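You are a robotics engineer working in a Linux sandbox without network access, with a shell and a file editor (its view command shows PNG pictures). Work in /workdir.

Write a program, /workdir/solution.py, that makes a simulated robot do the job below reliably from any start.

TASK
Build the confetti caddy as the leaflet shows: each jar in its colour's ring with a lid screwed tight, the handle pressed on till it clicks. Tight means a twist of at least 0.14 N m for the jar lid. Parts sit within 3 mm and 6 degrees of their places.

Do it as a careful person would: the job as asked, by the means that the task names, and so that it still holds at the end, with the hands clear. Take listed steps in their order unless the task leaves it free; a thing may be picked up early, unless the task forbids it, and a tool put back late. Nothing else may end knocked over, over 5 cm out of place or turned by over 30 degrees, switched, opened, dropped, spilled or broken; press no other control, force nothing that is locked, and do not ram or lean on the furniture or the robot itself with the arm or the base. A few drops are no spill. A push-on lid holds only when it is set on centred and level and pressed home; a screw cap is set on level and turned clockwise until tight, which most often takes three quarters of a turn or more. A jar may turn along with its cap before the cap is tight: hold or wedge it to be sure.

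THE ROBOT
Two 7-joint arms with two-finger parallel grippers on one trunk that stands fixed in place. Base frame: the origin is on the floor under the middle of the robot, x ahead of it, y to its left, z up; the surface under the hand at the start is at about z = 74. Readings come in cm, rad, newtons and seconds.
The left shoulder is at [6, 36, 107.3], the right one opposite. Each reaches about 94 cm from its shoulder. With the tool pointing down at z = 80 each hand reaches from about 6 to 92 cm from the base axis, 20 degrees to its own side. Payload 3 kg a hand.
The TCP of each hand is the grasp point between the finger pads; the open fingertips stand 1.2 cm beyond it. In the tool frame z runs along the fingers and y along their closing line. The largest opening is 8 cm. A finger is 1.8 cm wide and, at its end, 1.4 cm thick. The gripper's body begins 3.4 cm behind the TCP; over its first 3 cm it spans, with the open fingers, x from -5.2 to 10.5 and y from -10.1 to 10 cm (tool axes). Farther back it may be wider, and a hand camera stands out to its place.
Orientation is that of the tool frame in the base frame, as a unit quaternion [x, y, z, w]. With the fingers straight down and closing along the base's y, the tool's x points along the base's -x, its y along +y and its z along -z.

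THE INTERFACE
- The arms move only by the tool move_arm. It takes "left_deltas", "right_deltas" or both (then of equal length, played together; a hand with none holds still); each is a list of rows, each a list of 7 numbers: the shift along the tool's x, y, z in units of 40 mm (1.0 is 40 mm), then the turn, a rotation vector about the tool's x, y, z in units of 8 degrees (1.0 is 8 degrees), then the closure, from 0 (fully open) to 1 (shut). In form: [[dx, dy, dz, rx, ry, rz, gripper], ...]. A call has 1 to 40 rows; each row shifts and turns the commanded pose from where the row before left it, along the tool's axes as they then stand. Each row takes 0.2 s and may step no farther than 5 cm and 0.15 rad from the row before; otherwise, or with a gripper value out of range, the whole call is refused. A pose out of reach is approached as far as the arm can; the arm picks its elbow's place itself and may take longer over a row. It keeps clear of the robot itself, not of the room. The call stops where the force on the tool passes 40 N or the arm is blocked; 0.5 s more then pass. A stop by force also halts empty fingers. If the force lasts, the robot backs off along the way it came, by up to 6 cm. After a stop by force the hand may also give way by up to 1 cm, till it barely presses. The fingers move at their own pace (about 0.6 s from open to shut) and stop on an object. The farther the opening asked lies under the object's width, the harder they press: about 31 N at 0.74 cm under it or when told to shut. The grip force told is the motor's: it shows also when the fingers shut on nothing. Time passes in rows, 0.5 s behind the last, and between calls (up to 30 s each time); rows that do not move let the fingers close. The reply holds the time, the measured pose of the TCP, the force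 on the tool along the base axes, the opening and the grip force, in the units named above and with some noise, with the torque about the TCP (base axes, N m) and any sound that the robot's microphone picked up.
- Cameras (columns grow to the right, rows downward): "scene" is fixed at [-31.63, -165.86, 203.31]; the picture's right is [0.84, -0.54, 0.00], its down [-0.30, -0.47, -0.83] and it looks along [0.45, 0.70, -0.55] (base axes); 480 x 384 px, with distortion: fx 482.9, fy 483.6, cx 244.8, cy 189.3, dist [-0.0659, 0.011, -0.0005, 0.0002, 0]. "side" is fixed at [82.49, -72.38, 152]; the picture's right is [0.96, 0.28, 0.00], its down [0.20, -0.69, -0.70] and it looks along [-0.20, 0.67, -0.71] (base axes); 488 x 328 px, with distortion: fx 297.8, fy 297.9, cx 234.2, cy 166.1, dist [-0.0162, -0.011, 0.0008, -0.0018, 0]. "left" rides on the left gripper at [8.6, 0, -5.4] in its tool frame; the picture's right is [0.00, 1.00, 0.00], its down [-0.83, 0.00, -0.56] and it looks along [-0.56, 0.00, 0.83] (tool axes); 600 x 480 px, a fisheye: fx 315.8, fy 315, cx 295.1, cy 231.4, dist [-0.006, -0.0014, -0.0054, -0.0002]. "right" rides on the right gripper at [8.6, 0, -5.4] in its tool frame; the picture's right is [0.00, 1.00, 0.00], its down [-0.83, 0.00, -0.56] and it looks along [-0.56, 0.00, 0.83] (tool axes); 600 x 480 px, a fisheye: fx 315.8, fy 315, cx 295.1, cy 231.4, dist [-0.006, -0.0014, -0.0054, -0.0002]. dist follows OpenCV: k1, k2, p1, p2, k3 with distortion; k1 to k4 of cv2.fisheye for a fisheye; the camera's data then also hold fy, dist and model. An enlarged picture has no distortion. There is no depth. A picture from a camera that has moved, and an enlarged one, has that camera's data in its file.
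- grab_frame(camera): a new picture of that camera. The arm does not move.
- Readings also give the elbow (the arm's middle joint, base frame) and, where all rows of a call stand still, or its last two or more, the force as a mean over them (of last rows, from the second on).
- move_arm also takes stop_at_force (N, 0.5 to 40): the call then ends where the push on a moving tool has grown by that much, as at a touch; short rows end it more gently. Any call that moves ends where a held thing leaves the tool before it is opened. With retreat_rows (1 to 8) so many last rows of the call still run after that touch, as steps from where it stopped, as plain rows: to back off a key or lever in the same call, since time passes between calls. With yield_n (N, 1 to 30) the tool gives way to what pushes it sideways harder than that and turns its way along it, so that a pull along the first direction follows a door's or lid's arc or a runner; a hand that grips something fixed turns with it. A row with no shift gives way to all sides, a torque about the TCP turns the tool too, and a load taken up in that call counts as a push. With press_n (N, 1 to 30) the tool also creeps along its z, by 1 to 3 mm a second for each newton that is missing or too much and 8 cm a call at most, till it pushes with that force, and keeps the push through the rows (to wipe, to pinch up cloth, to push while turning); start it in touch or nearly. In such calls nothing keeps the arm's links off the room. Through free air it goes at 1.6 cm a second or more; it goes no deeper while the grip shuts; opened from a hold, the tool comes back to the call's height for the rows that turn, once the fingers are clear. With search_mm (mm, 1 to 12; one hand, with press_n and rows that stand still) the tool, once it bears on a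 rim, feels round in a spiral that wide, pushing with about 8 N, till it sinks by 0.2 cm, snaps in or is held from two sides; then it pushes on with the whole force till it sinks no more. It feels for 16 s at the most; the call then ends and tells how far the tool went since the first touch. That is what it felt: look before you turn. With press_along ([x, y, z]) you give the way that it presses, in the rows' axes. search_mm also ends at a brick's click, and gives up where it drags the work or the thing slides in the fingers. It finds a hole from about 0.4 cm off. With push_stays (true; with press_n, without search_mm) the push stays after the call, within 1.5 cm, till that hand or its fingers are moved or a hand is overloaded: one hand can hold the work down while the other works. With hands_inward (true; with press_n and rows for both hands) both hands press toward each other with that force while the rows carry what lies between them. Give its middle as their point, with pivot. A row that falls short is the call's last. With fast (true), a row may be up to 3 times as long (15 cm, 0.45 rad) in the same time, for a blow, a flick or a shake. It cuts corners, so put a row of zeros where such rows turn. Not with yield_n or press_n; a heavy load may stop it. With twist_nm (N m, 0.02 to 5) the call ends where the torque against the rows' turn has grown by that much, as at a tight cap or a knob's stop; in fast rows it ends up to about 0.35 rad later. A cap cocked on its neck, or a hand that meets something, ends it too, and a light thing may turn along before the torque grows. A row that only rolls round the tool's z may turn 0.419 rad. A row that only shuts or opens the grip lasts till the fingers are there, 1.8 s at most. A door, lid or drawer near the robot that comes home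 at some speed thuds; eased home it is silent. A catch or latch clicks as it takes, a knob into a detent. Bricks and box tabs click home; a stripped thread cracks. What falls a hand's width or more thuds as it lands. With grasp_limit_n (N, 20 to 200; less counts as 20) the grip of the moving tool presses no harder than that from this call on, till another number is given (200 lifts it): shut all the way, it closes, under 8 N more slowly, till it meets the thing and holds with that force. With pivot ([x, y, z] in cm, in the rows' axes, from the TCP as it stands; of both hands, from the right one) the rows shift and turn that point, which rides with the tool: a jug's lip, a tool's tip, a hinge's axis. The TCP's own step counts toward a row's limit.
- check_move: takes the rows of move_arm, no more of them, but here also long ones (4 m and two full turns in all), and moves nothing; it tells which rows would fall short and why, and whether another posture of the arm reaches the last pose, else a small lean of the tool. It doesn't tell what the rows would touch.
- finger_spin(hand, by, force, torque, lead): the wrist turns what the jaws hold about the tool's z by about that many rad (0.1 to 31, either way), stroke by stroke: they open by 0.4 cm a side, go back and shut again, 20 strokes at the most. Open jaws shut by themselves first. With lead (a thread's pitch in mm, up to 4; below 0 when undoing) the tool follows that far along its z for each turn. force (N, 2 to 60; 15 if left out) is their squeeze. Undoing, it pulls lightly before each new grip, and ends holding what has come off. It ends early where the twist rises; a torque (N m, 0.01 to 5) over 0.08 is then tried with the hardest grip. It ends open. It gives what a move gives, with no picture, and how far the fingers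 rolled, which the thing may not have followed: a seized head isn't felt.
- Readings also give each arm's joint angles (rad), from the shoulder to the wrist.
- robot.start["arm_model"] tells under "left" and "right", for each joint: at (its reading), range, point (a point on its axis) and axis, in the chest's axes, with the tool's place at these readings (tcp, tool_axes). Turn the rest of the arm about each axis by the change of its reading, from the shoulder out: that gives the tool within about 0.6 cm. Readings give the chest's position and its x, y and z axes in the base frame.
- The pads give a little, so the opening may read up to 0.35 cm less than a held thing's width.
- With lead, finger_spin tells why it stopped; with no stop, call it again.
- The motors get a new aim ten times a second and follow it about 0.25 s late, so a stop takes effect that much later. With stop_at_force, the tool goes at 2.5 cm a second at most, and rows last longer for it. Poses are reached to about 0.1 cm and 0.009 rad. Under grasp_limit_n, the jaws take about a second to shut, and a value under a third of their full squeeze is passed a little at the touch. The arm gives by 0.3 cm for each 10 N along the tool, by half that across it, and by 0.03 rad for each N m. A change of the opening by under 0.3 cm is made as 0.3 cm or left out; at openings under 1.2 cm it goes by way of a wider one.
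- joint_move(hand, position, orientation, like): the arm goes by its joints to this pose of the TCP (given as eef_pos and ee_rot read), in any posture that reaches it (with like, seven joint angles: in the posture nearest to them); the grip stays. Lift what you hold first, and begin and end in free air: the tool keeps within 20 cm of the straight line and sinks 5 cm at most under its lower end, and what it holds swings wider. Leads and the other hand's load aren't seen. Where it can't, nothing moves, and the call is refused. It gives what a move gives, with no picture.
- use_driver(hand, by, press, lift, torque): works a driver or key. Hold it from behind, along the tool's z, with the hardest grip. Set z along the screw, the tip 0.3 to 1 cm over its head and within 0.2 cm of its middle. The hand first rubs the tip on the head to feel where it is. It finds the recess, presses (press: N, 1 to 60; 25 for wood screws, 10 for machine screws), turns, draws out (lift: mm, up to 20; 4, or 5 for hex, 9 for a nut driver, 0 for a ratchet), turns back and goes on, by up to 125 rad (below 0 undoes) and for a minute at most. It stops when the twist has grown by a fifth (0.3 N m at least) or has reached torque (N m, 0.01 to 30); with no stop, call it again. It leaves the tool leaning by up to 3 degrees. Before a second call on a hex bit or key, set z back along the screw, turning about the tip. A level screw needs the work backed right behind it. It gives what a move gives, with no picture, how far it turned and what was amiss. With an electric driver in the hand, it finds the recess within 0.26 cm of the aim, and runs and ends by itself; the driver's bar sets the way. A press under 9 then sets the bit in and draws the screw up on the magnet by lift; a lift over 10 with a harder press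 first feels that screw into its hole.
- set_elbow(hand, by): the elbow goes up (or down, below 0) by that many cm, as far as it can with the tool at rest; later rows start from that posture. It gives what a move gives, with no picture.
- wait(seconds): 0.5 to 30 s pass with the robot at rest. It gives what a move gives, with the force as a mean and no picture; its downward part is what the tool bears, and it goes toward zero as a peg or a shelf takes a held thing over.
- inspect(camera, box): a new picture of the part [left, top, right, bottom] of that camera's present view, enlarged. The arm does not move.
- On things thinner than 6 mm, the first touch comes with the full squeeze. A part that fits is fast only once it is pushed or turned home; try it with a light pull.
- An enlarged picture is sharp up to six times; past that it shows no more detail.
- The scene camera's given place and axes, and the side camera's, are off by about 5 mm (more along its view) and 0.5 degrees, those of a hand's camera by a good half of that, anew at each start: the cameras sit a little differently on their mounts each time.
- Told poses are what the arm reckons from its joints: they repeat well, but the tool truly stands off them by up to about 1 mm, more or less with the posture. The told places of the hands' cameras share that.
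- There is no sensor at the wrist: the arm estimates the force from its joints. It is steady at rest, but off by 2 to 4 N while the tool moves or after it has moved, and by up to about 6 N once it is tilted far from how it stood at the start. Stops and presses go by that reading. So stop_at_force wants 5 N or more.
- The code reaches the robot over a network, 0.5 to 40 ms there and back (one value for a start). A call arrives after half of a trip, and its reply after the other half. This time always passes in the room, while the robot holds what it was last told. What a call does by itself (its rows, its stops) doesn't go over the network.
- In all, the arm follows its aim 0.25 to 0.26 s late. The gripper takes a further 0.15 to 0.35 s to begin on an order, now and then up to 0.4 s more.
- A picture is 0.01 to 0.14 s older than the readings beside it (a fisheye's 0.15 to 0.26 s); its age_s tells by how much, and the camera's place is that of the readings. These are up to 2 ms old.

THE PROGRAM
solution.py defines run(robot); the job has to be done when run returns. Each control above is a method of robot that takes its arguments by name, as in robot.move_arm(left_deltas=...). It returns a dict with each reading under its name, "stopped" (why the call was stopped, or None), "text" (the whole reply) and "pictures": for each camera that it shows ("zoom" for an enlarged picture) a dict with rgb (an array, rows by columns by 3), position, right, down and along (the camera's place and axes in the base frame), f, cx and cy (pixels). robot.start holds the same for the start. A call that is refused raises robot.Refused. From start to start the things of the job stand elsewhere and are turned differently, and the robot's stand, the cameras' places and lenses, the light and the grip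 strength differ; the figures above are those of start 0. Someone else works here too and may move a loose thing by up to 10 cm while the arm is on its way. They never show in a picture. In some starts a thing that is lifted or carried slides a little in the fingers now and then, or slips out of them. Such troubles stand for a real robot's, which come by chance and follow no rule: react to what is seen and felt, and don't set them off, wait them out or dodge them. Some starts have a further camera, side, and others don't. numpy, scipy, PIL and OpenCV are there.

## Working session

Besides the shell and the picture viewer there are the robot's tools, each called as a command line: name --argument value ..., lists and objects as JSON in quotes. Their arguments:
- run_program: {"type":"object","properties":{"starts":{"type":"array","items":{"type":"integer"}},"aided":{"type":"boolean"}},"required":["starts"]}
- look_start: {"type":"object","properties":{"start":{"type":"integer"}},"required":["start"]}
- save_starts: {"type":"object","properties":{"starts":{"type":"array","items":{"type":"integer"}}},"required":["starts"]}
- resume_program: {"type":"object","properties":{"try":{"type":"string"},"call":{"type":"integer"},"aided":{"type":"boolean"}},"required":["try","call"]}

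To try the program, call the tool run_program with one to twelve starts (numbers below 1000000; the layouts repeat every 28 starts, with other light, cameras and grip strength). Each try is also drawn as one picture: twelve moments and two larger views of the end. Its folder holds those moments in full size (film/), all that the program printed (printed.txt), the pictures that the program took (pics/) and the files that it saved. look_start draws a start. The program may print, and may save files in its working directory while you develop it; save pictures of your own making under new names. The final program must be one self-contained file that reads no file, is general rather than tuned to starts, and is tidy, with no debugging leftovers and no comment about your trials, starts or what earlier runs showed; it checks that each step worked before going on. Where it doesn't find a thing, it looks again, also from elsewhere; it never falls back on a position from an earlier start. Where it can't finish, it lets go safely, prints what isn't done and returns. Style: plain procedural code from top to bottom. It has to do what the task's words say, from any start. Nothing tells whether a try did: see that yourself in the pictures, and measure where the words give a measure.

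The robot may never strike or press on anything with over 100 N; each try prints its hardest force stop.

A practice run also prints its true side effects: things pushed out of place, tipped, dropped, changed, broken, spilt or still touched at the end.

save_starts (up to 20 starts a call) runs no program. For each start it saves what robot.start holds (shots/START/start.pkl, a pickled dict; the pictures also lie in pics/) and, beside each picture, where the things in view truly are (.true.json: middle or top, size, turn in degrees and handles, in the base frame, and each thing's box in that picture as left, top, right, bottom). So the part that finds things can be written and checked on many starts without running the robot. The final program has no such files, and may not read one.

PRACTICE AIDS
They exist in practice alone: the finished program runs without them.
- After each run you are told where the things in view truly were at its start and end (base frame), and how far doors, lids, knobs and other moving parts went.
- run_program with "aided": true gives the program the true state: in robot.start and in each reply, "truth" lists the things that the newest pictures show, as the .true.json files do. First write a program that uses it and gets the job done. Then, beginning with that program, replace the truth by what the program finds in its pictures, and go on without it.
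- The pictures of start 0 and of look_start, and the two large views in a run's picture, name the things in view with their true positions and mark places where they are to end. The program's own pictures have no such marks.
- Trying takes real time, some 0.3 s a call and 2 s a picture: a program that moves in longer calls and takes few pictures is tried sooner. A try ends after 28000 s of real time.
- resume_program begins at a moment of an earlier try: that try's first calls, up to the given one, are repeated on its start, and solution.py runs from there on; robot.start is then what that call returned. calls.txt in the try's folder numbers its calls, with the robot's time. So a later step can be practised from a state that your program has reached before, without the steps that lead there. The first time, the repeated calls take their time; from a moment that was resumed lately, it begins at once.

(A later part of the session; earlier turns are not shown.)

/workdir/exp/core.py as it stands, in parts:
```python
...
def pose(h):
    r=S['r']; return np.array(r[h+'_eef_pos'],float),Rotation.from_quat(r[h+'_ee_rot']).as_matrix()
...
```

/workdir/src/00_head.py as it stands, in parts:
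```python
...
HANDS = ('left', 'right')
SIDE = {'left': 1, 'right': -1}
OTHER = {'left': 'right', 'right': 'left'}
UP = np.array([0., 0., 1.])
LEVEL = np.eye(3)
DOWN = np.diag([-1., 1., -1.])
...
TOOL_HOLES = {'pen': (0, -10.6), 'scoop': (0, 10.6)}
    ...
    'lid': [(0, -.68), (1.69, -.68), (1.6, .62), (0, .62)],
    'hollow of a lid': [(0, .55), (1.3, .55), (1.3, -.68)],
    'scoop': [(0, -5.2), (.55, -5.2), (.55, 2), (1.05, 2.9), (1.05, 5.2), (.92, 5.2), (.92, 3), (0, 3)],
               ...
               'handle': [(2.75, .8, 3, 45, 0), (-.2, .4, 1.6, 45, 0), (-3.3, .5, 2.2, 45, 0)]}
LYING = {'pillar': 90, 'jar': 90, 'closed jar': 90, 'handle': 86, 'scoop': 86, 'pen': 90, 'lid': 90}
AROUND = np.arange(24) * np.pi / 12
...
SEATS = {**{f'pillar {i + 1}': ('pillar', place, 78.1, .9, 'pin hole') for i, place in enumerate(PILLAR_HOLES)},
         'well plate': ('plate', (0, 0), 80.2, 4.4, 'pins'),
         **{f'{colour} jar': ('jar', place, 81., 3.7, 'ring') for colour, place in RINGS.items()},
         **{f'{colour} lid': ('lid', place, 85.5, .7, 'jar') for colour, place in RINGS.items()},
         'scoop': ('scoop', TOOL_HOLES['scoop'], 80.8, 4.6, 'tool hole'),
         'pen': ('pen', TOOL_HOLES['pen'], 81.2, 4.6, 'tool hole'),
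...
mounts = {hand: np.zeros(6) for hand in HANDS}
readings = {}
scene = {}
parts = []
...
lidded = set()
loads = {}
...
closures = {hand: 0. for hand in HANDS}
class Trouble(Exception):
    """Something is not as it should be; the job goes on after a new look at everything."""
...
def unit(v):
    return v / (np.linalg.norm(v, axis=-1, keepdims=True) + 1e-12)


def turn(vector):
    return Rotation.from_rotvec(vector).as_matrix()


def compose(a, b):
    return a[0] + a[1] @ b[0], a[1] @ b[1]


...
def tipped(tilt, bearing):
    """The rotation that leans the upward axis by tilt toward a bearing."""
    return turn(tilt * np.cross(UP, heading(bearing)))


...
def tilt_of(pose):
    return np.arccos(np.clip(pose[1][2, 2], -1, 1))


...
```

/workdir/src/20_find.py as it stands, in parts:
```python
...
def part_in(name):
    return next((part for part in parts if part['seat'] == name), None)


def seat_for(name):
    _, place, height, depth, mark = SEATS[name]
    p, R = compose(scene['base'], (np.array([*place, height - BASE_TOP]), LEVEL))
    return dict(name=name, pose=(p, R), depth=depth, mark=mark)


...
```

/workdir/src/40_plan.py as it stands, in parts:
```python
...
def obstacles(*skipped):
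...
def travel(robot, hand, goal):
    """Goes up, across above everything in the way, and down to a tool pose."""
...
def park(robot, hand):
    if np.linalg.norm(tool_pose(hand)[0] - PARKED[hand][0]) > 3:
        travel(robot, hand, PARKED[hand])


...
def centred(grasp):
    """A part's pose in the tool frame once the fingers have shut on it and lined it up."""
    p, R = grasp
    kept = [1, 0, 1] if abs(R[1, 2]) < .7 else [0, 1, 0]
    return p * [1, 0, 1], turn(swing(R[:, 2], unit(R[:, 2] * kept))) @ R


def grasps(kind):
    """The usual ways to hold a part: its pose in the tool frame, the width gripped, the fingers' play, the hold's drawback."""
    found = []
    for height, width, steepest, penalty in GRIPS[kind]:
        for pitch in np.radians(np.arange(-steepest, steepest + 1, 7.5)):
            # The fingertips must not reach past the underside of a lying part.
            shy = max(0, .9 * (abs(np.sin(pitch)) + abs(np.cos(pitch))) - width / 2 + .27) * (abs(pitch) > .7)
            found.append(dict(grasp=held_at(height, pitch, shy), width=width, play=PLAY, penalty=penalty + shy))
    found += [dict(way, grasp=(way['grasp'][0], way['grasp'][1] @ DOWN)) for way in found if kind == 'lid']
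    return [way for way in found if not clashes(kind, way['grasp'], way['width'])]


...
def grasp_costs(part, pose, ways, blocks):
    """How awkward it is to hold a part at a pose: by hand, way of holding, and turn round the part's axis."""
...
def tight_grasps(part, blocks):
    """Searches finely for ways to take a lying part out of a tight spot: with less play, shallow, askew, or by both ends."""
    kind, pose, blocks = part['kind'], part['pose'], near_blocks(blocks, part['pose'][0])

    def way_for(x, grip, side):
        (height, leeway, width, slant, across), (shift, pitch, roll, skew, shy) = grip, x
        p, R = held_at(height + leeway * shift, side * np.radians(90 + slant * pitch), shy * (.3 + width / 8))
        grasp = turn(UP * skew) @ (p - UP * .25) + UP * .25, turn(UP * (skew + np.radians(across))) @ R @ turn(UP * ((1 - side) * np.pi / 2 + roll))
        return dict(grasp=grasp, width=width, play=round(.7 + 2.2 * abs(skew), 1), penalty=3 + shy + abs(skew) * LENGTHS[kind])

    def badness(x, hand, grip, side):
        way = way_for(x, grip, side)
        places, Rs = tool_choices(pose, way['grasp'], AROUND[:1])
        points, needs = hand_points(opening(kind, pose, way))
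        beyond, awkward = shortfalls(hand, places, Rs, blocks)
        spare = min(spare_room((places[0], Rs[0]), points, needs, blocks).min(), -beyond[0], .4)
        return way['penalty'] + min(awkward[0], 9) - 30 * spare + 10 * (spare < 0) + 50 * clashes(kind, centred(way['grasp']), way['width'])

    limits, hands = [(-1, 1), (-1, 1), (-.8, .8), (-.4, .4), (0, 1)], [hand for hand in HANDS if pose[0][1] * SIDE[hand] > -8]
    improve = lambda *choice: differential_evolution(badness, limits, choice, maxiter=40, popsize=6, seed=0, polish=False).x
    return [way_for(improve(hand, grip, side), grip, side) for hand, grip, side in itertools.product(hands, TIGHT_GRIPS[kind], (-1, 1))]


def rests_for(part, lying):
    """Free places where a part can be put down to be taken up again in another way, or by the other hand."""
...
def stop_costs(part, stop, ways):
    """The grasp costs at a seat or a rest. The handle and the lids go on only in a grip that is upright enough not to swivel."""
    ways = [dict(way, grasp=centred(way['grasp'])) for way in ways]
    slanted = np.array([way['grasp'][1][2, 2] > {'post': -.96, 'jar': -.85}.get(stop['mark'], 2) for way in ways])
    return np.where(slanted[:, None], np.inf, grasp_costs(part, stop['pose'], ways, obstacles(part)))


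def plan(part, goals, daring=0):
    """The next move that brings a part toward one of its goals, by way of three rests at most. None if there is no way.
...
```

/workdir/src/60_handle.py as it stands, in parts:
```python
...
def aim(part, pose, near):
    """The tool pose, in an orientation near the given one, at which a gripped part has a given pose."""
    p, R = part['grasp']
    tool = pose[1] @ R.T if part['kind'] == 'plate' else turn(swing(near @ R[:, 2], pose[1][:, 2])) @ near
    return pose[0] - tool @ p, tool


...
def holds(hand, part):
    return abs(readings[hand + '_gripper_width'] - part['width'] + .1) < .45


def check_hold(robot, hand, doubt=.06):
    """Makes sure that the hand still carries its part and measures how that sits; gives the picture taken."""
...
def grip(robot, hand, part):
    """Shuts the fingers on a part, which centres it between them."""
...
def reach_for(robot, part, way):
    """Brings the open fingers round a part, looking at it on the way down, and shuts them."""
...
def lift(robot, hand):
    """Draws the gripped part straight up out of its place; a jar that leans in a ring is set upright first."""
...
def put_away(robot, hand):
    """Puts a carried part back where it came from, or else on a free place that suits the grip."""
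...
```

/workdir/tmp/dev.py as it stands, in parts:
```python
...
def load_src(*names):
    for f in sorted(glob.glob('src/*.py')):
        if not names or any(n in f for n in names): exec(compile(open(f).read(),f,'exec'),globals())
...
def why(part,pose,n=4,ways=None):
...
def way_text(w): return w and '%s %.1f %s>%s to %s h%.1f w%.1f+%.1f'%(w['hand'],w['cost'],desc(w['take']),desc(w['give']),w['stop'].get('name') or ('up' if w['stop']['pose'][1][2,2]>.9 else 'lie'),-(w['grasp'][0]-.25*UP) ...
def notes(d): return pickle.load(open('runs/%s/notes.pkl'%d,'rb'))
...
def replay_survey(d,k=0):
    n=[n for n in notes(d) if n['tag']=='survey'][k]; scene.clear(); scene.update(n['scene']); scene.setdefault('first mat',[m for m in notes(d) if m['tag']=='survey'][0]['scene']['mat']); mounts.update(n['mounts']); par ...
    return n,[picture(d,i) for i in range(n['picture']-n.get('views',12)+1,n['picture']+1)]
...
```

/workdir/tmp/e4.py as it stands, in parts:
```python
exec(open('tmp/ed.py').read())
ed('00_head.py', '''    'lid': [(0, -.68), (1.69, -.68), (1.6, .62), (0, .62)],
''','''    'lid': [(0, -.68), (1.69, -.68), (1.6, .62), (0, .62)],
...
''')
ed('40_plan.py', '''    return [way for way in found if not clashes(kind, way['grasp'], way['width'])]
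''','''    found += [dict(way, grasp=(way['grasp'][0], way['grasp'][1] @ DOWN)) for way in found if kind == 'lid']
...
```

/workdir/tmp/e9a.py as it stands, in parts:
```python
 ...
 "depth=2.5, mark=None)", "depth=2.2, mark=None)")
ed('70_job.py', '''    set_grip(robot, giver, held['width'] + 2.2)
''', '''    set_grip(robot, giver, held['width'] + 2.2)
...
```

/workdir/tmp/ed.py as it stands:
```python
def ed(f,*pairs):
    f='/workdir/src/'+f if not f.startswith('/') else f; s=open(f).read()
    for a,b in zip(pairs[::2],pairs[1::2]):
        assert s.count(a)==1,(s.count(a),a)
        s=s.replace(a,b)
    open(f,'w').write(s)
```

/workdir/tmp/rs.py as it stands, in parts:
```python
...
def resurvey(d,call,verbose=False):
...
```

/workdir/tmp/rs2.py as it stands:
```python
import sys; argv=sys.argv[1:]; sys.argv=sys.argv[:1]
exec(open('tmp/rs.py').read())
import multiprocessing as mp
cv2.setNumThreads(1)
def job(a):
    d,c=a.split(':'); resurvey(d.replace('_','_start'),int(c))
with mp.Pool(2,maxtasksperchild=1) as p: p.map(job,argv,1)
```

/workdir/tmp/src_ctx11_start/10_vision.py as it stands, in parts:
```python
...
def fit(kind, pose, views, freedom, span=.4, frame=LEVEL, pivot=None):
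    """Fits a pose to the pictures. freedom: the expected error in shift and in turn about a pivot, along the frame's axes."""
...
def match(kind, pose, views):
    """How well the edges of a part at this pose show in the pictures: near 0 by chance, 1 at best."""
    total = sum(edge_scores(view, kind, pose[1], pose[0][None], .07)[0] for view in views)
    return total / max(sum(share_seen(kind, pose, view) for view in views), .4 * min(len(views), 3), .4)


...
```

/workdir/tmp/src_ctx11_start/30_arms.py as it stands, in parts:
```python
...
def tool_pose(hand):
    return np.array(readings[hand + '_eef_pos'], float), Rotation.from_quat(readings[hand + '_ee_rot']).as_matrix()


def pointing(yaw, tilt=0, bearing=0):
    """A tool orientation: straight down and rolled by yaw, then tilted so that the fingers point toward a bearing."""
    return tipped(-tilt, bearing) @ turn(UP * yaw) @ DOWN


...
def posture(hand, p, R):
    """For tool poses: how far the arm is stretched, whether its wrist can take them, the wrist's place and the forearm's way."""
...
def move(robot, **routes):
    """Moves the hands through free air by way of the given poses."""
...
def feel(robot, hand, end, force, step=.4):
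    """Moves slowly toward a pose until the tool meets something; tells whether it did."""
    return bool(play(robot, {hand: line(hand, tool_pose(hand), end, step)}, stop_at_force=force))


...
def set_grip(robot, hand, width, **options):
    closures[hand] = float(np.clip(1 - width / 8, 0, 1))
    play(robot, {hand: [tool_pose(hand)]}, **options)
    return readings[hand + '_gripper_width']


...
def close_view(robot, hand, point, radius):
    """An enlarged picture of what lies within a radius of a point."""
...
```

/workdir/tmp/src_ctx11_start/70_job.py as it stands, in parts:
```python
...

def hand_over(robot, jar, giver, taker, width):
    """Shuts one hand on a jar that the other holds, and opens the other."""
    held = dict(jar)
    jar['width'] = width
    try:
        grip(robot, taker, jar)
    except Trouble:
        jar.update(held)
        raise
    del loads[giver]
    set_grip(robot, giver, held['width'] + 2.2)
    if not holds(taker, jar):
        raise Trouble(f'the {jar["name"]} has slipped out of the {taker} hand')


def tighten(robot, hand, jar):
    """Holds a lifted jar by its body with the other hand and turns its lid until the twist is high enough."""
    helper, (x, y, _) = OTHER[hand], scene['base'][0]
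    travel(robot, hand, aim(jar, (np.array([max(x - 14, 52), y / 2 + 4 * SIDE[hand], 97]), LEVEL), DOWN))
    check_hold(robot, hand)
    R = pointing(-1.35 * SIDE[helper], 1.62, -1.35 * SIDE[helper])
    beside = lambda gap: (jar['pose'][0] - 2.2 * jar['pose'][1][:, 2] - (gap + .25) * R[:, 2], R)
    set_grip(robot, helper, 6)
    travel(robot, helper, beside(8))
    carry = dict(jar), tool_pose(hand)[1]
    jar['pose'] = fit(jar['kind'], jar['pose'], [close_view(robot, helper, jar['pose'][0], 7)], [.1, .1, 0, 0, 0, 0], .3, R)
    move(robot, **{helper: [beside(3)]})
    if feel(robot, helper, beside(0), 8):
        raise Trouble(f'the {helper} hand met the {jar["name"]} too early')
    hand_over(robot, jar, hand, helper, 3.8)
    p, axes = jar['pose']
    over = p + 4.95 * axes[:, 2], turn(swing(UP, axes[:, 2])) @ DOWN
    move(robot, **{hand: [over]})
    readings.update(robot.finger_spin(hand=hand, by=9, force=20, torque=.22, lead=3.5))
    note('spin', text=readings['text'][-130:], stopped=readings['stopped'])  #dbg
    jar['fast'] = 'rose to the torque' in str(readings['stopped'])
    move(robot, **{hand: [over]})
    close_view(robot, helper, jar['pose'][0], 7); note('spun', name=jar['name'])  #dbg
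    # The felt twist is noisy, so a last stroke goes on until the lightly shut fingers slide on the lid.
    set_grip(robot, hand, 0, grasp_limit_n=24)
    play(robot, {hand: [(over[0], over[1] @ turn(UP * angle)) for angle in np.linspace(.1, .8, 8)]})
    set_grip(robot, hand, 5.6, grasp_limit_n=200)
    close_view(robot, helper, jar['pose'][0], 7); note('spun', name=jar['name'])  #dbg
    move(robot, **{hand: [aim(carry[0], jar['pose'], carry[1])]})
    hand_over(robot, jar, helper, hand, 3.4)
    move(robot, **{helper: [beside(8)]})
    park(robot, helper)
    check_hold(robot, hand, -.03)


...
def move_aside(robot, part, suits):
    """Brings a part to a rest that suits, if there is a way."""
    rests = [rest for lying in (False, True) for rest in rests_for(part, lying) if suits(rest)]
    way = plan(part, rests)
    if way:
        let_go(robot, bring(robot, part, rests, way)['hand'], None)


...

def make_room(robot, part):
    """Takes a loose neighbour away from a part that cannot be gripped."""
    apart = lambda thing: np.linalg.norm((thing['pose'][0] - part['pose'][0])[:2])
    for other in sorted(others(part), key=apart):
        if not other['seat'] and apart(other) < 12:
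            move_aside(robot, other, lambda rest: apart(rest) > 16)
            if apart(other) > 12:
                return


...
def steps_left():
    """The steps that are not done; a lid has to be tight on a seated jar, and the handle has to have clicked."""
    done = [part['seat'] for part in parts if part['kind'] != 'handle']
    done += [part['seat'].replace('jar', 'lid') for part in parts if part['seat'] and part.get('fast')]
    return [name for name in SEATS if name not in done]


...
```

```bash
cd /workdir && cat > tmp/f3.py <<'EOF'
import sys; sys.argv=sys.argv[:1]
exec(open('tmp/rs.py').read())
n,views=resurvey('034_start26',1275)
for p in parts:
    if p['kind']=='lid':
        print(p['pose'][0],p['pose'][1][:,2]); name=[s for s in steps_left() if 'lid' in s][0]
        for _ in range(4):
            t=time.time(); w=plan(p,[seat_for(name)]); print(way_text(w),'%.0fs'%(time.time()-t), w and (w['stop']['pose'][0]-scene['base'][0],w['stop']['pose'][1][:,2]))
            if not w or w['stop']['mark']: break
            p['pose']=compose((w['stop']['pose'][0]-w['give']@centred(w['grasp'])[0],w['give']),centred(w['grasp']))
n,views=resurvey('034_start26',668,'lid')
EOF
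OMP_NUM_THREADS=1 timeout 280 python tmp/f3.py & OMP_NUM_THREADS=1 timeout 570 python tmp/rs2.py 033_1:0 033_12:0 033_15:0 033_20:0 033_22:0 033_24:0 033_3:0 033_5:0 034_17:0 034_18:0 034_19:0 034_21:0 034_23:0 034_25:0 034_26:0 034_27:0 032_10:0 032_13:0 031_11:0 031_2:0; wait
```

```text
Traceback (most recent call last):
  File "/workdir/tmp/f3.py", line 3, in <module>
    n,views=resurvey('034_start26',1275)
            ~~~~~~~~^^^^^^^^^^^^^^^^^^^^
  File "<string>", line 14, in resurvey
  File "src/20_find.py", line 194, in find_parts
    take_best(.45)
    ~~~~~~~~~^^^^^
  File "src/20_find.py", line 183, in take_best
    pose = right_way_up(pose, views) if kind == 'lid' else pose
           ~~~~~~~~~~~~^^^^^^^^^^^^^
  File "src/20_find.py", line 203, in right_way_up
    return max(pose, (pose[0], pose[1] @ DOWN), key=evidence)
  File "src/20_find.py", line 202, in evidence
    return (match('hollow of a lid', pose, facing) - .3) * len(facing)
            ~~~~~^^^^^^^^^^^^^^^^^^^^^^^^^^^^^^^^^
  File "src/10_vision.py", line 194, in match
    total = sum(edge_scores(view, kind, pose[1], pose[0][None], .07)[0] for view in views)
  File "src/10_vision.py", line 194, in <genexpr>
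    total = sum(edge_scores(view, kind, pose[1], pose[0][None], .07)[0] for view in views)
                ~~~~~~~~~~~^^^^^^^^^^^^^^^^^^^^^^^^^^^^^^^^^^^^^^^^^
  File "src/10_vision.py", line 181, in edge_scores
    points, tangents = edges(kind, (middle, R), view, .3 + 1.5 * blur)
                       ~~~~~^^^^^^^^^^^^^^^^^^^^^^^^^^^^^^^^^^^^^^^^^^
  File "src/10_vision.py", line 119, in edges
    local = FLAT_EDGES[kind] if kind in FLAT_EDGES else turned_edges(kind, (view['eye'] - p) @ R, spacing)
                                                        ~~~~~~~~~~~~^^^^^^^^^^^^^^^^^^^^^^^^^^^^^^^^^^^^^^
  File "src/10_vision.py", line 112, in turned_edges
    inside = np.hypot(ray[..., 0], ray[..., 1]) < radius_at(profile, ray[..., 2]) - .03
                                                  ~~~~~~~~~^^^^^^^^^^^^^^^^^^^^^^
  File "src/10_vision.py", line 84, in radius_at
    return np.interp(heights, np.maximum.accumulate(outer[:, 1]) + np.arange(len(outer)) * 1e-6, outer[:, 0], 0, 0)
           ~~~~~~~~~^^^^^^^^^^^^^^^^^^^^^^^^^^^^^^^^^^^^^^^^^^^^^^^^^^^^^^^^^^^^^^^^^^^^^^^^^^^^^^^^^^^^^^^^^^^^^^^
ValueError: array of sample points is empty
multiprocessing.pool.RemoteTraceback: 
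"""
Traceback (most recent call last):
  File "/workdir/tmp/rs2.py", line 6, in job
    d,c=a.split(':'); resurvey(d.replace('_','_start'),int(c))
                      ~~~~~~~~^^^^^^^^^^^^^^^^^^^^^^^^^^^^^^^^
  File "<string>", line 14, in resurvey
  File "src/20_find.py", line 194, in find_parts
    take_best(.45)
    ~~~~~~~~~^^^^^
  File "src/20_find.py", line 183, in take_best
    pose = right_way_up(pose, views) if kind == 'lid' else pose
           ~~~~~~~~~~~~^^^^^^^^^^^^^
  File "src/20_find.py", line 203, in right_way_up
    return max(pose, (pose[0], pose[1] @ DOWN), key=evidence)
  File "src/20_find.py", line 202, in evidence
    return (match('hollow of a lid', pose, facing) - .3) * len(facing)
            ~~~~~^^^^^^^^^^^^^^^^^^^^^^^^^^^^^^^^^
  File "src/10_vision.py", line 194, in match
    total = sum(edge_scores(view, kind, pose[1], pose[0][None], .07)[0] for view in views)
  File "src/10_vision.py", line 194, in <genexpr>
    total = sum(edge_scores(view, kind, pose[1], pose[0][None], .07)[0] for view in views)
                ~~~~~~~~~~~^^^^^^^^^^^^^^^^^^^^^^^^^^^^^^^^^^^^^^^^^
  File "src/10_vision.py", line 181, in edge_scores
    points, tangents = edges(kind, (middle, R), view, .3 + 1.5 * blur)
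                       ~~~~~^^^^^^^^^^^^^^^^^^^^^^^^^^^^^^^^^^^^^^^^^^
  File "src/10_vision.py", line 119, in edges
    local = FLAT_EDGES[kind] if kind in FLAT_EDGES else turned_edges(kind, (view['eye'] - p) @ R, spacing)
                                                        ~~~~~~~~~~~~^^^^^^^^^^^^^^^^^^^^^^^^^^^^^^^^^^^^^^
  File "src/10_vision.py", line 112, in turned_edges
    inside = np.hypot(ray[..., 0], ray[..., 1]) < radius_at(profile, ray[..., 2]) - .03
                                                  ~~~~~~~~~^^^^^^^^^^^^^^^^^^^^^^
  File "src/10_vision.py", line 84, in radius_at
    return np.interp(heights, np.maximum.accumulate(outer[:, 1]) + np.arange(len(outer)) * 1e-6, outer[:, 0], 0, 0)
           ~~~~~~~~~^^^^^^^^^^^^^^^^^^^^^^^^^^^^^^^^^^^^^^^^^^^^^^^^^^^^^^^^^^^^^^^^^^^^^^^^^^^^^^^^^^^^^^^^^^^^^^^
ValueError: array of sample points is empty
"""

The above exception was the direct cause of the following exception:

Traceback (most recent call last):
  File "/workdir/tmp/rs2.py", line 7, in <module>
    with mp.Pool(2,maxtasksperchild=1) as p: p.map(job,argv,1)
                                             ~~~~~^^^^^^^^^^^^
ValueError: array of sample points is empty
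```

```bash
cd /workdir && cat > tmp/e5.py <<'EOF'
exec(open('tmp/ed.py').read())
ed('00_head.py', "'hollow of a lid': [(0, .55), (1.3, .55), (1.3, -.68)]", "'hollow': [(1.3, .68), (1.3, -.55), (0, -.55)]")
ed('20_find.py', '''        return (match('hollow of a lid', pose, facing) - .3) * len(facing)
''','''        return (match('hollow', (pose[0], pose[1] @ DOWN), facing) - .3) * len(facing)
''')
EOF
python tmp/e5.py; OMP_NUM_THREADS=1 timeout 280 python tmp/f3.py 2>&1 | tail -22 & OMP_NUM_THREADS=1 timeout 570 python tmp/rs2.py 033_1:0 033_12:0 033_15:0 033_20:0 033_22:0 033_24:0 033_3:0 033_5:0 034_17:0 034_18:0 034_19:0 034_21:0 034_23:0 034_25:0 034_26:0 034_27:0 032_10:0 032_13:0 031_11:0 031_2:0 2>&1 | tail -22; wait
```

```text
034_start26 1275 views 12 15s gone [] new [] missing []
[53.891 -8.804 75.507] [ 0.  0. -1.]
None 21s None
034_start26 668 views 12 47s gone ['lid [15.9, -38.5, 74.8] 26'] new ['lid [-3.7, -3.3, 82.0] 89'] missing []
    lid [-14.3 -34.   75.6] [-0.01 -0.01  1.  ] 0.95 0.90
    lid [ -6.6 -32.7  75.6] [-0.01 -0.02  1.  ] 0.93 0.88
    lid [ -7.7 -25.2  75.6] [-0.02 -0.03  1.  ] 0.91 0.86
    lid [ -7.8 -37.6  75.5] [-0.01 -0.01  1.  ] 0.90 0.85
    lid [-22.1 -20.8  74.8] [0. 0. 1.] 0.78 0.73
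    lid [-3.7 -3.3 82. ] [-0.16 -0.99  0.01] 0.47 0.47
033_start1 47 views 12 36s gone ['blue jar [18.7, -17.3, 77.2] 71', 'lid [-20.9, -32.2, 75.2] 19'] new ['blue jar* [18.6, -17.3, 77.0] 74'] missing []
033_start15 47 views 12 30s gone [] new [] missing []
033_start20 48 views 12 24s gone [] new [] missing []
033_start12 47 views 12 98s gone [] new [] missing []
033_start24 49 views 12 41s gone [] new [] missing []
033_start22 47 views 12 67s gone [] new [] missing []
033_start3 48 views 12 37s gone [] new [] missing []
033_start5 47 views 12 22s gone [] new [] missing []
034_start17 47 views 12 19s gone [] new [] missing []
034_start18 47 views 12 20s gone [] new [] missing []
034_start19 47 views 12 17s gone [] new [] missing []
034_start21 47 views 12 18s gone [] new [] missing []
034_start23 47 views 12 21s gone [] new [] missing []
034_start25 47 views 12 39s gone [] new [] missing []
034_start26 47 views 12 38s gone [] new [] missing []
032_start10 47 views 12 24s gone [] new [] missing []
034_start27 47 views 12 36s gone [] new [] missing []
032_start13 47 views 12 21s gone [] new [] missing []
031_start2 47 views 12 35s gone [] new [] missing []
031_start11 47 views 12 61s gone ['lid [19.8, 0.8, 75.0] 29'] new ['lid [1.8, 23.2, 77.1] 0'] missing []
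```

```bash
cd /workdir && cat > tmp/f4.py <<'EOF'
import sys; sys.argv=sys.argv[:1]
exec(open('tmp/rs.py').read())
S=[n for n in notes('034_start26') if n['tag']=='survey']; k=next(i for i,n in enumerate(S) if n['call']>=1275); replay_survey('034_start26',k)
p=[p for p in parts if p['kind']=='lid'][0]; p['pose']=(p['pose'][0],p['pose'][1]@DOWN); ways=grasps('lid'); print(len(ways))
np.set_printoptions(precision=1)
print(grasp_costs(p,p['pose'],ways,obstacles(p)).min((0,2)))
rests=rests_for(p,True); print(len(rests))
for r in rests[:3]: print(r['pose'][0],stop_costs(p,r,ways).min((0,2)))
EOF
OMP_NUM_THREADS=1 python tmp/f4.py
```

```text
46
[inf inf inf inf inf inf inf inf inf inf inf inf inf inf inf inf inf inf inf inf inf inf inf 1.5 0.1 1.5 2.  1.5 1.3 1.1 1.3 1.5 2.  3.4 2.8 2.4 2.1 2.2 1.8 1.5 1.8 2.2 2.1 inf inf inf]
24
[53.5 -9.3 76.5] [inf inf inf inf inf inf inf inf inf inf inf inf inf inf inf inf inf inf inf inf inf inf 3.  inf inf inf inf inf inf inf inf inf inf inf inf inf inf inf inf inf inf inf inf inf 4.7 3.9]
[53.5 -9.3 76.5] [inf inf inf inf inf inf inf inf inf inf inf inf inf inf inf inf inf inf inf inf inf inf inf inf inf inf inf inf inf inf inf inf inf inf inf inf inf inf inf inf inf inf inf inf inf 3.2]
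[53.5 -9.3 76.5] [inf inf inf inf inf inf inf inf inf inf inf inf inf inf inf inf inf inf inf inf inf inf inf inf inf inf inf inf inf inf inf inf inf inf inf inf inf inf inf inf inf inf inf inf inf 3.1]
```

```bash
cd /workdir && cat > tmp/e6.py <<'EOF'
exec(open('tmp/ed.py').read())
ed('00_head.py', "LYING = {'pillar': 90, 'jar': 90, 'closed jar': 90, 'handle': 86, 'scoop': 86, 'pen': 90, 'lid': 90}",
"""# The tilt in degrees at which a part is laid down. A lid that stood on its edge is let go at a slant, from which it tips flat.
LYING = {'pillar': 90, 'jar': 90, 'closed jar': 90, 'handle': 86, 'scoop': 86, 'pen': 90, 'lid': 45}""")
ed('40_plan.py', '''    found += [dict(way, grasp=(way['grasp'][0], way['grasp'][1] @ DOWN)) for way in found if kind == 'lid']
''','')
ed('70_job.py', '''def tighten(robot, hand, jar):
    """Holds a lifted jar by its body with the other hand and turns its lid until the twist is high enough."""
    helper, (x, y, _) = OTHER[hand], scene['base'][0]
    travel(robot, hand, aim(jar, (np.array([max(x - 14, 52), y / 2 + 4 * SIDE[hand], 97]), LEVEL), DOWN))
    check_hold(robot, hand)
    R = pointing(-1.35 * SIDE[helper], 1.62, -1.35 * SIDE[helper])
    beside = lambda gap: (jar['pose'][0] - 2.2 * jar['pose'][1][:, 2] - (gap + .25) * R[:, 2], R)
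    set_grip(robot, helper, 6)
    travel(robot, helper, beside(8))
    carry = dict(jar), tool_pose(hand)[1]
    jar['pose'] = fit(jar['kind'], jar['pose'], [close_view(robot, helper, jar['pose'][0], 7)], [.1, .1, 0, 0, 0, 0], .3, R)
    move(robot, **{helper: [beside(3)]})
    if feel(robot, helper, beside(0), 8):
        raise Trouble(f'the {helper} hand met the {jar["name"]} too early')
    hand_over(robot, jar, hand, helper, 3.8)
    p, axes = jar['pose']
''','''def meeting_place(hand, height):
    """A place in the air before the caddy where the hands can work together."""
    x, y, _ = scene['base'][0]
    return np.array([max(x - 14, 52), y / 2 + 4 * SIDE[hand], height])


def sideways(hand):
    """The orientation of a level tool that points toward the other arm."""
    return pointing(-1.35 * SIDE[hand], 1.62, -1.35 * SIDE[hand])


def take_over(robot, hand, part, R, height, width):
    """Takes a part from the other hand, coming from the side in an orientation R and gripping it at a height."""
    beside = lambda gap: (part['pose'][0] + height * part['pose'][1][:, 2] - (gap + .25) * R[:, 2], R)
    set_grip(robot, hand, width + 2.2)
    travel(robot, hand, beside(8))
    part['pose'] = fit(part['kind'], part['pose'], [close_view(robot, hand, part['pose'][0], 7)], [.1, .1, 0, 0, 0, 0], .3, R)
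    move(robot, **{hand: [beside(3)]})
    if feel(robot, hand, beside(0), 8):
        raise Trouble(f'the {hand} hand met the {part["name"]} too early')
    hand_over(robot, part, OTHER[hand], hand, width)


def withdraw(robot, hand):
    p, R = tool_pose(hand)
    move(robot, **{hand: [(p - 8 * R[:, 2], R)]})
    park(robot, hand)


def tighten(robot, hand, jar):
    """Holds a lifted jar by its body with the other hand and turns its lid until the twist is high enough."""
    helper = OTHER[hand]
    travel(robot, hand, aim(jar, (meeting_place(hand, 97), LEVEL), DOWN))
    check_hold(robot, hand)
    carry = dict(jar), tool_pose(hand)[1]
    take_over(robot, helper, jar, sideways(helper), -2.2, 3.8)
    p, axes = jar['pose']
''',
'''    move(robot, **{helper: [beside(8)]})
    park(robot, helper)
''','''    withdraw(robot, helper)
''',
'''def hand_over(robot, jar, giver, taker, width):
    """Shuts one hand on a jar that the other holds, and opens the other."""
    held = dict(jar)
    jar['width'] = width
    try:
        grip(robot, taker, jar)
    except Trouble:
        jar.update(held)
        raise
    del loads[giver]
    set_grip(robot, giver, held['width'] + 2.2)
    if not holds(taker, jar):
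        raise Trouble(f'the {jar["name"]} has slipped out of the {taker} hand')
''','''def hand_over(robot, part, giver, taker, width):
    """Shuts one hand on a part that the other holds, and opens the other."""
    held = dict(part)
    part['width'] = width
    try:
        grip(robot, taker, part)
    except Trouble:
        part.update(held)
        raise
    del loads[giver]
    set_grip(robot, giver, held['width'] + 2.2)
    if not holds(taker, part):
        raise Trouble(f'the {part["name"]} has slipped out of the {taker} hand')
''',
'''def make_room(robot, part):''','''def turn_over(robot, lid):
    """Passes a lid that lies open side up to the other hand, which takes it by its top and puts it down the right way."""
    lid['pose'] = lid['pose'][0], lid['pose'][1] @ DOWN
    move_aside(robot, lid, lambda rest: tilt_of(rest['pose']) < .1)
    way = plan(lid, rests_for(lid, False))
    if way:
        giver, taker = way['hand'], OTHER[way['hand']]
        reach_for(robot, lid, way)
        lift(robot, giver)
        travel(robot, giver, aim(lid, (meeting_place(taker, 100), sideways(giver) @ DOWN), sideways(giver)))
        check_hold(robot, giver)
        take_over(robot, taker, lid, sideways(taker) @ turn(UP * ROLL * SIDE[taker]), -.7, 3.4)
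        lid['grasp'] = lid['grasp'][0], lid['grasp'][1] @ DOWN
        withdraw(robot, giver)
        put_away(robot, taker)


def make_room(robot, part):''',
'''            make_room(robot, part)
''','''            (turn_over if part['kind'] == 'lid' and tilt_of(part['pose']) > 2.4 else make_room)(robot, part)
''')
EOF
python tmp/e6.py; cat > tmp/f5.py <<'EOF'
exec(open('tmp/dev.py').read()); load_src('00','10','20','30','40','50','60','70')
def roll_of(hand,p,R):
    s,e,w,f=posture(hand,p,R); along=R[:,2]; offset=unit(w-(p-20.7*along))
    roll=-SIDE[hand]*np.arctan2(np.cross(offset,R[:,0])@along,offset@R[:,0]); return round(float(s),1),bool(e),round((roll+1.25*np.pi)%(2*np.pi)-np.pi,2),round(f@along,2)
for bx,by in (59,-9),(59,11),(79,-9),(79,11):
    scene['base']=(np.array([bx,by,76.6]),LEVEL)
    for giver in HANDS:
        taker=OTHER[giver]; p=meeting_place(taker,100)
        print(bx,by,giver,roll_of(giver,p,sideways(giver)),[(r,roll_of(taker,p,sideways(taker)@turn(UP*r*SIDE[taker]))) for r in (1.57,-1.57)])
print(sideways('left')@turn(UP*1.57))
EOF
python tmp/f5.py
```

```text
59 -9 left (45.3, True, np.float64(-1.94), np.float64(0.35)) [(1.57, (38.5, False, np.float64(2.8), np.float64(0.15))), (-1.57, (38.5, True, np.float64(-0.34), np.float64(0.15)))]
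59 -9 right (41.0, True, np.float64(-1.93), np.float64(0.24)) [(1.57, (41.4, False, np.float64(2.78), np.float64(0.25))), (-1.57, (41.4, True, np.float64(-0.36), np.float64(0.25)))]
59 11 left (40.6, True, np.float64(-1.93), np.float64(0.23)) [(1.57, (41.8, False, np.float64(2.78), np.float64(0.26))), (-1.57, (41.8, True, np.float64(-0.36), np.float64(0.26)))]
59 11 right (45.8, True, np.float64(-1.94), np.float64(0.36)) [(1.57, (38.3, False, np.float64(2.8), np.float64(0.14))), (-1.57, (38.3, True, np.float64(-0.34), np.float64(0.14)))]
79 -9 left (55.6, True, np.float64(-1.77), np.float64(0.38)) [(1.57, (50.3, False, np.float64(2.95), np.float64(0.18))), (-1.57, (50.3, True, np.float64(-0.19), np.float64(0.18)))]
79 -9 right (52.2, True, np.float64(-1.77), np.float64(0.27)) [(1.57, (52.5, False, np.float64(2.94), np.float64(0.29))), (-1.57, (52.5, True, np.float64(-0.2), np.float64(0.29)))]
79 11 left (51.9, True, np.float64(-1.77), np.float64(0.26)) [(1.57, (52.8, False, np.float64(2.94), np.float64(0.3))), (-1.57, (52.8, True, np.float64(-0.2), np.float64(0.3)))]
79 11 right (56.0, True, np.float64(-1.76), np.float64(0.4)) [(1.57, (50.1, False, np.float64(2.95), np.float64(0.17))), (-1.57, (50.1, True, np.float64(-0.19), np.float64(0.17)))]
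[[ 0.976 -0.01   0.219]
 [ 0.219  0.048 -0.975]
 [-0.001  0.999  0.049]]
```

```bash
cd /workdir && cat > tmp/e7.py <<'EOF'
exec(open('tmp/ed.py').read())
ed('70_job.py', '''def sideways(hand):
    """The orientation of a level tool that points toward the other arm."""
    return pointing(-1.35 * SIDE[hand], 1.62, -1.35 * SIDE[hand])
''','''def sideways(hand, bearing):
    """The orientation of a level tool that points toward the other arm's side, by a bearing from straight ahead."""
    return pointing(-bearing * SIDE[hand], 1.62, -bearing * SIDE[hand])
''', "jar, sideways(helper), -2.2, 3.8)", "jar, sideways(helper, 1.35), -2.2, 3.8)",
'''        travel(robot, giver, aim(lid, (meeting_place(taker, 100), sideways(giver) @ DOWN), sideways(giver)))
''','''        travel(robot, giver, aim(lid, (meeting_place(taker, 100), sideways(giver, 1.55) @ DOWN), sideways(giver, 1.55)))
''',
"sideways(taker) @ turn(UP * ROLL * SIDE[taker]), -.7, 3.4)", "sideways(taker, 1.55) @ turn(-1.57 * SIDE[taker] * UP), -.5, 3.4)")
EOF
python tmp/e7.py; sed -i 's/sideways(giver)/sideways(giver,1.55)/; s/sideways(taker)/sideways(taker,1.55)/; s/for r in (1.57,-1.57)/for r in (-1.57,)/; s/^print(sideways.*//' tmp/f5.py; python tmp/f5.py
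cat > exp/res.py <<'EOF'


# ---- practice only: goes on from a saved state
def plain_run(robot):
    state = pickle.load(open(STATE, 'rb'))
    scene.update(state['scene']); parts[:] = state['parts']; mounts.update(state['mounts']); lidded.update(state['lidded']); closures.update(state['closures'])
    readings.update(robot.start)
    readings.update(robot.wait(seconds=.5))
    robot.start = dict(robot.start, pictures=pickle.load(open(START, 'rb'))['pictures'])
    TEST(robot)
EOF
ls exp; ls runs/034_start26 | tr '\n' ' '; tail -30 exp/x1.py
```

```text
59 -9 left (47.4, True, np.float64(-1.84), np.float64(0.25)) [(-1.57, (41.8, True, np.float64(-0.28), np.float64(0.04)))]
59 -9 right (43.7, True, np.float64(-1.84), np.float64(0.14)) [(-1.57, (44.1, True, np.float64(-0.27), np.float64(0.15)))]
59 11 left (43.4, True, np.float64(-1.84), np.float64(0.13)) [(-1.57, (44.4, True, np.float64(-0.27), np.float64(0.16)))]
59 11 right (47.9, True, np.float64(-1.83), np.float64(0.26)) [(-1.57, (41.6, True, np.float64(-0.28), np.float64(0.03)))]
79 -9 left (57.9, True, np.float64(-1.65), np.float64(0.26)) [(-1.57, (53.5, True, np.float64(-0.11), np.float64(0.05)))]
79 -9 right (55.0, True, np.float64(-1.67), np.float64(0.15)) [(-1.57, (55.3, True, np.float64(-0.1), np.float64(0.16)))]
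79 11 left (54.8, True, np.float64(-1.68), np.float64(0.14)) [(-1.57, (55.6, True, np.float64(-0.1), np.float64(0.17)))]
79 11 right (58.3, True, np.float64(-1.65), np.float64(0.27)) [(-1.57, (53.4, True, np.float64(-0.11), np.float64(0.04)))]
core.py
drop.py
e1.py
e2.py
e3.py
e4.py
e5.py
e6.py
e7.py
e8.py
lib.py
res.py
s1.py
s2.py
x1.py
calls.txt film film.png notes.pkl pics printed.txt solution.py state1049.pkl state1097.pkl state1139.pkl state1183.pkl state1217.pkl state1275.pkl state129.pkl state1343.pkl state1363.pkl state1382.pkl state1423.pkl state1463.pkl state1470.pkl state1491.pkl state152.pkl state206.pkl state238.pkl state306.pkl state329.pkl state359.pkl state391.pkl state448.pkl state47.pkl state470.pkl state491.pkl state510.pkl state529.pkl state548.pkl state568.pkl state608.pkl state628.pkl state668.pkl state717.pkl state758.pkl state803.pkl state856.pkl state88.pkl state897.pkl state957.pkl state997.pkl 

def sink(robot, hand, height, stop):
    left = lambda: tool_pose(hand)[0][2] - height
    feel(robot, hand, raised(tool_pose(hand), -left() - (3 if stop['mark'] else .6)), 7, .2)
    note('touch', name=stop.get('name'), left=left())
    return 0


def press_handle(robot, hand):
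    other = OTHER[hand]
    b = scene['base'][0]
    travel(robot, other, (np.array([b[0] - 3, b[1] + 22 * SIDE[other], 97]), pointing(-1.4 * SIDE[other])))
    for force in (4, 8, 12, 16, 20, 25, 30):
        press(robot, hand, force)
        note('press', force=force, z=compose(tool_pose(hand), loads[hand]['grasp'])[0] - b, f=readings[hand + '_ft_force'], text=[l for l in readings['text'].split('\n') if not l.startswith(('left', 'right', 'chest', 'time'))], keys=[k for k in readings if not k.startswith(('left', 'right'))])
        if force in (4, 30):
            close_view(robot, other, b + 9 * UP, 9)
    play(robot, {hand: [tool_pose(hand)]}, press_n=1)
    check_hold(robot, hand)


def run(robot):
    robot = Watched(robot)
    readings.update(robot.start)
    try:
        find_work(robot, 0); survey(robot); build(robot)
    except Exception as e:
        print(repr(e))
    pickle.dump(NOTES, open('notes.pkl', 'wb'))
```

```bash
cd /workdir && cat > tmp/g1.py <<'EOF'
import sys; argv=sys.argv[1:]; sys.argv=sys.argv[:1]
exec(open('tmp/dev.py').read()); load_src('00','10','20','30','40','50','60','70')
import multiprocessing as mp
CASES=[('034_start19',536,'blue jar'),('034_start21',576,'jar'),('034_start17',679,'blue jar'),('034_start17',475,'pink jar'),('034_start21',880,'pen'),('033_start12',0,'pillar'),('033_start3',0,'blue jar'),('033_start1',0,'blue jar'),('033_start24',0,'blue jar'),('032_start10',0,'blue jar'),('034_start26',668,'lid')]
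def load_case(d,call,name):
    S=[n for n in notes(d) if n['tag']=='survey']; n=next(n for n in S if n['call']>=call); scene.clear(); scene.update(n['scene']); scene.setdefault('first mat',S[0]['scene']['mat']); parts[:]=[p for p in n['parts'] if not (p['kind']=='lid' and p['pose'][0][0]-scene['base'][0][0]>13)]
    if name=='lid': parts.append(dict(kind='lid',name='lid',seat=None,colours=('white',),pose=(scene['base'][0]*[1,1,0]+[-3.7,-3.3,82],tipped(1.56,-1.73)))); return parts[-1]
    return sorted([p for p in parts if name in p['name'] and not p['seat']],key=lambda p:(abs(p['pose'][1][2,2])>.9,-p['pose'][0][0]))[0]
def seat_of(p): return seat_for([s for s in SEATS if (p['name'] in s or p['name']==SEATS[s][0]) and not part_in(s)][0])
def job(c):
    p=load_case(*c); t=time.time(); w=plan(p,[seat_of(p)]); print(c,p['kind'],'base',scene['base'][0][:2].round(),(p['pose'][0]-scene['base'][0]*[1,1,0]).round(1),p['pose'][1][:,2].round(2),way_text(w),'%.0fs'%(time.time()-t),flush=True)
if __name__=='__main__' and not argv:
    with mp.Pool(2) as P: P.map(job,CASES,1)
EOF
OMP_NUM_THREADS=1 timeout 570 python tmp/g1.py
```

```text
('034_start21', 576, 'jar') closed jar base [64. 11.] [ 14.5 -13.8  76. ] [-0.02  1.    0.02] None 49s
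('034_start19', 536, 'blue jar') jar base [74.  1.] [-9.6  4.9 76.7] [-0.02  1.    0.01] None 54s
('034_start17', 475, 'pink jar') closed jar base [74.  0.] [ 0.6  7.5 82. ] [0.16 0.99 0.  ] left 5.5 67/80>22/-45 to pink jar h4.8 w3.4+1.2 5s
('034_start21', 880, 'pen') pen base [64. 11.] [-9.4 17.7 75.4] [ 0.49 -0.87 -0.  ] None 23s
('034_start17', 679, 'blue jar') jar base [74.  0.] [11.   9.5 78.2] [-0.79 -0.21  0.57] left 22.6 26/-143>44/-132 to lie h-0.4 w3.8+0.7 33s
('033_start3', 0, 'blue jar') jar base [64. 10.] [ 17.7 -15.4  78.1] [0.81 0.02 0.59] right 21.1 35/179>6/0 to lie h-0.8 w3.8+0.7 29s
('033_start12', 0, 'pillar') pillar base [69. -4.] [15.8 -1.8 74.9] [0.99 0.17 0.  ] right 24.4 15/9>14/0 to lie h0.4 w1.6+1.2 33s
('033_start1', 0, 'blue jar') jar base [69. -4.] [ 18.7 -17.3  77.2] [ 0.95 -0.    0.32] right 19.6 25/-2>5/-135 to lie h-4.0 w3.8+0.8 20s
('033_start24', 0, 'blue jar') jar base [64.  5.] [ 17.3 -20.7  76.4] [0.99 0.02 0.12] right 25.5 24/-9>7/90 to lie h-3.3 w3.8+1.0 22s
('032_start10', 0, 'blue jar') jar base [59.  1.] [ 17.4 -21.8  76.5] [ 0.98 -0.06  0.17] right 22.2 18/-13>5/-135 to lie h-3.5 w3.8+1.0 23s
('034_start26', 668, 'lid') lid base [69. 11.] [-3.7 -3.3 82. ] [-0.16 -0.99  0.01] right 18.1 0/87>44/-89 to lie h-0.2 w3.4+1.0 21s
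```

```bash
cd /workdir && cat > tmp/g2.py <<'EOF'
import sys; sys.argv=sys.argv[:1]+['x']
exec(open('tmp/g1.py').read())
p=load_case('034_start21',880,'pen'); b=scene['base'][0]*[1,1,0]
print([(q['name'],(q['pose'][0]-b).round(1).tolist()) for q in parts if not q['seat']], scene['rack'][0]-b, scene['stand'][0]-b)
why(p,p['pose'],3)
T=tight_grasps(p,obstacles(p)); why(p,p['pose'],4,T)
ways=grasps('pen')+T
print(grasp_costs(p,p['pose'],ways,obstacles(p)).min((0,2))[-len(T):])
R=rests_for(p,True); print(len(R)); C=np.array([stop_costs(p,r,ways).min((0,2)) for r in R]); np.set_printoptions(precision=1); print(C.min(0))
print(stop_costs(p,seat_for('pen'),ways).min((0,2)))
EOF
OMP_NUM_THREADS=1 timeout 570 python tmp/g2.py
```

```text
[('pen', [-9.4, 17.7, 75.4]), ('green jar', [14.3, -14.2, 76.0]), ('handle', [-17.3, 8.6, 76.1])] [-8.366 30.4   76.   ] [-15.512  34.707  77.   ]
   -0.48 left h3.0 w1.2+1.2 pen 0.6 tilt 0 yaw -60 beyond -1.0 spare -0.48 pt [-5.2  0.5 -4.3] obst [-4.7 10.6] 80.49554
   -0.53 left h3.0 w1.2+1.2 pen 0.7 tilt 16 yaw -58 beyond -1.0 spare -0.53 pt [0.9 2.6 1.2] obst [-3.6  0.4] 74.8
   -0.53 left h3.0 w1.2+1.2 pen 0.8 tilt 20 yaw -56 beyond -1.0 spare -0.53 pt [0.9 2.6 1.2] obst [-3.6  0.4] 74.8
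   -0.07 left h0.1 w1.2+0.7 pen 4.1 tilt 1 yaw -59 beyond -1.0 spare -0.07 pt [-0.9  2.3  1.2] obst [-3.6  0.4] 74.8
   -0.10 left h-0.5 w1.2+1.6 pen 8.4 tilt 1 yaw 97 beyond -1.0 spare -0.10 pt [-0.9 -2.8  1.2] obst [-3.6  0.4] 74.8
   -0.66 left h0.1 w1.2+0.7 pen 4.1 tilt 15 yaw -60 beyond -1.0 spare -0.66 pt [-0.9  2.3  1.2] obst [-3.6  0.4] 74.8
   -0.83 left h-0.5 w1.2+1.6 pen 8.4 tilt 16 yaw 97 beyond -1.0 spare -0.83 pt [-0.9 -2.8  1.2] obst [-3.6  0.4] 74.8
[inf inf]
30
[2.3 2.2 2.2 0.9 2.2 2.2 2.3 inf inf inf inf inf inf inf inf inf inf inf inf inf inf 3.4 3.  2.6 2.4 2.2 2.2 0.9 2.2 2.2 2.3 inf inf inf inf inf inf inf inf inf inf inf inf 3.9 inf inf]
[inf inf inf inf inf inf 5.2 4.4 3.6 2.9 1.4 0.9 0.5 0.2 0.1 0.  0.1 0.3 0.7 1.  1.5 3.  3.6 4.4 5.2 inf inf inf inf inf inf 3.4 1.9 1.4 1.  0.7 0.6 0.5 0.6 0.7 1.  1.5 2.  3.4 inf inf]
```

```bash
cd /workdir && cat > tmp/e8.py <<'EOF'
exec(open('tmp/ed.py').read())
ed('40_plan.py', "shy * (.3 + width / 8))", "shy * (.3 + width / 8 + .17 * (kind in TOOL_HOLES)))")
EOF
python tmp/e8.py; cat > tmp/g3.py <<'EOF'
import sys; sys.argv=sys.argv[:1]+['x']
exec(open('tmp/g1.py').read())
src=open('src/40_plan.py').read()
def job(a):
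    skew,y=a
    exec(src.replace('(-.4, .4), (0, 1)]','(-%g, %g), (0, 1)]'%(skew,skew)).replace('round(.7 + 2.2 * abs(skew), 1)','min(round(.7 + width / np.cos(skew) - width + 1.8 * abs(np.tan(skew)), 1), 8 - width)'),globals())
    p=load_case('034_start21',576,'jar'); p['pose']=(p['pose'][0]+[0,y+13.8,0],p['pose'][1])
    T=tight_grasps(p,obstacles(p)); print(a); why(p,p['pose'],1,T)
with mp.Pool(2) as P: P.map(job,[(s,y) for s in (.4,.8) for y in (-19.5,-13.8,0)],1)
p=load_case('034_start21',880,'pen'); print(way_text(plan(p,[seat_of(p)])))
EOF
OMP_NUM_THREADS=1 timeout 570 python tmp/g3.py; python tmp/show.py 034_start21 600 $(python - <<'EOF'
exec(open('tmp/dev.py').read())
n=[n for n in notes('034_start21') if n['tag']=='survey' and n['call']>=576][0]; print(n['picture']-n['views']+7,n['picture']-n['views']+8)
EOF
)
```

```text
(0.4, -13.8)
   -0.49 left h-0.8 w3.8+0.7 pen 4.0 tilt 22 yaw -89 beyond -1.0 spare -0.49 pt [ 0.9 -3.6  1.2] obst [-3.7  0.5] 74.8
(0.8, -13.8)
   -0.11 left h2.4 w3.8+3.6 pen 10.7 tilt 13 yaw 132 beyond -1.0 spare -0.11 pt [  0.5 -10.3  -3.4] obst [52.1  0.6] 82.0
left 22.7 1/-61>1/-90 to lie h0.2 w1.2+0.7
```

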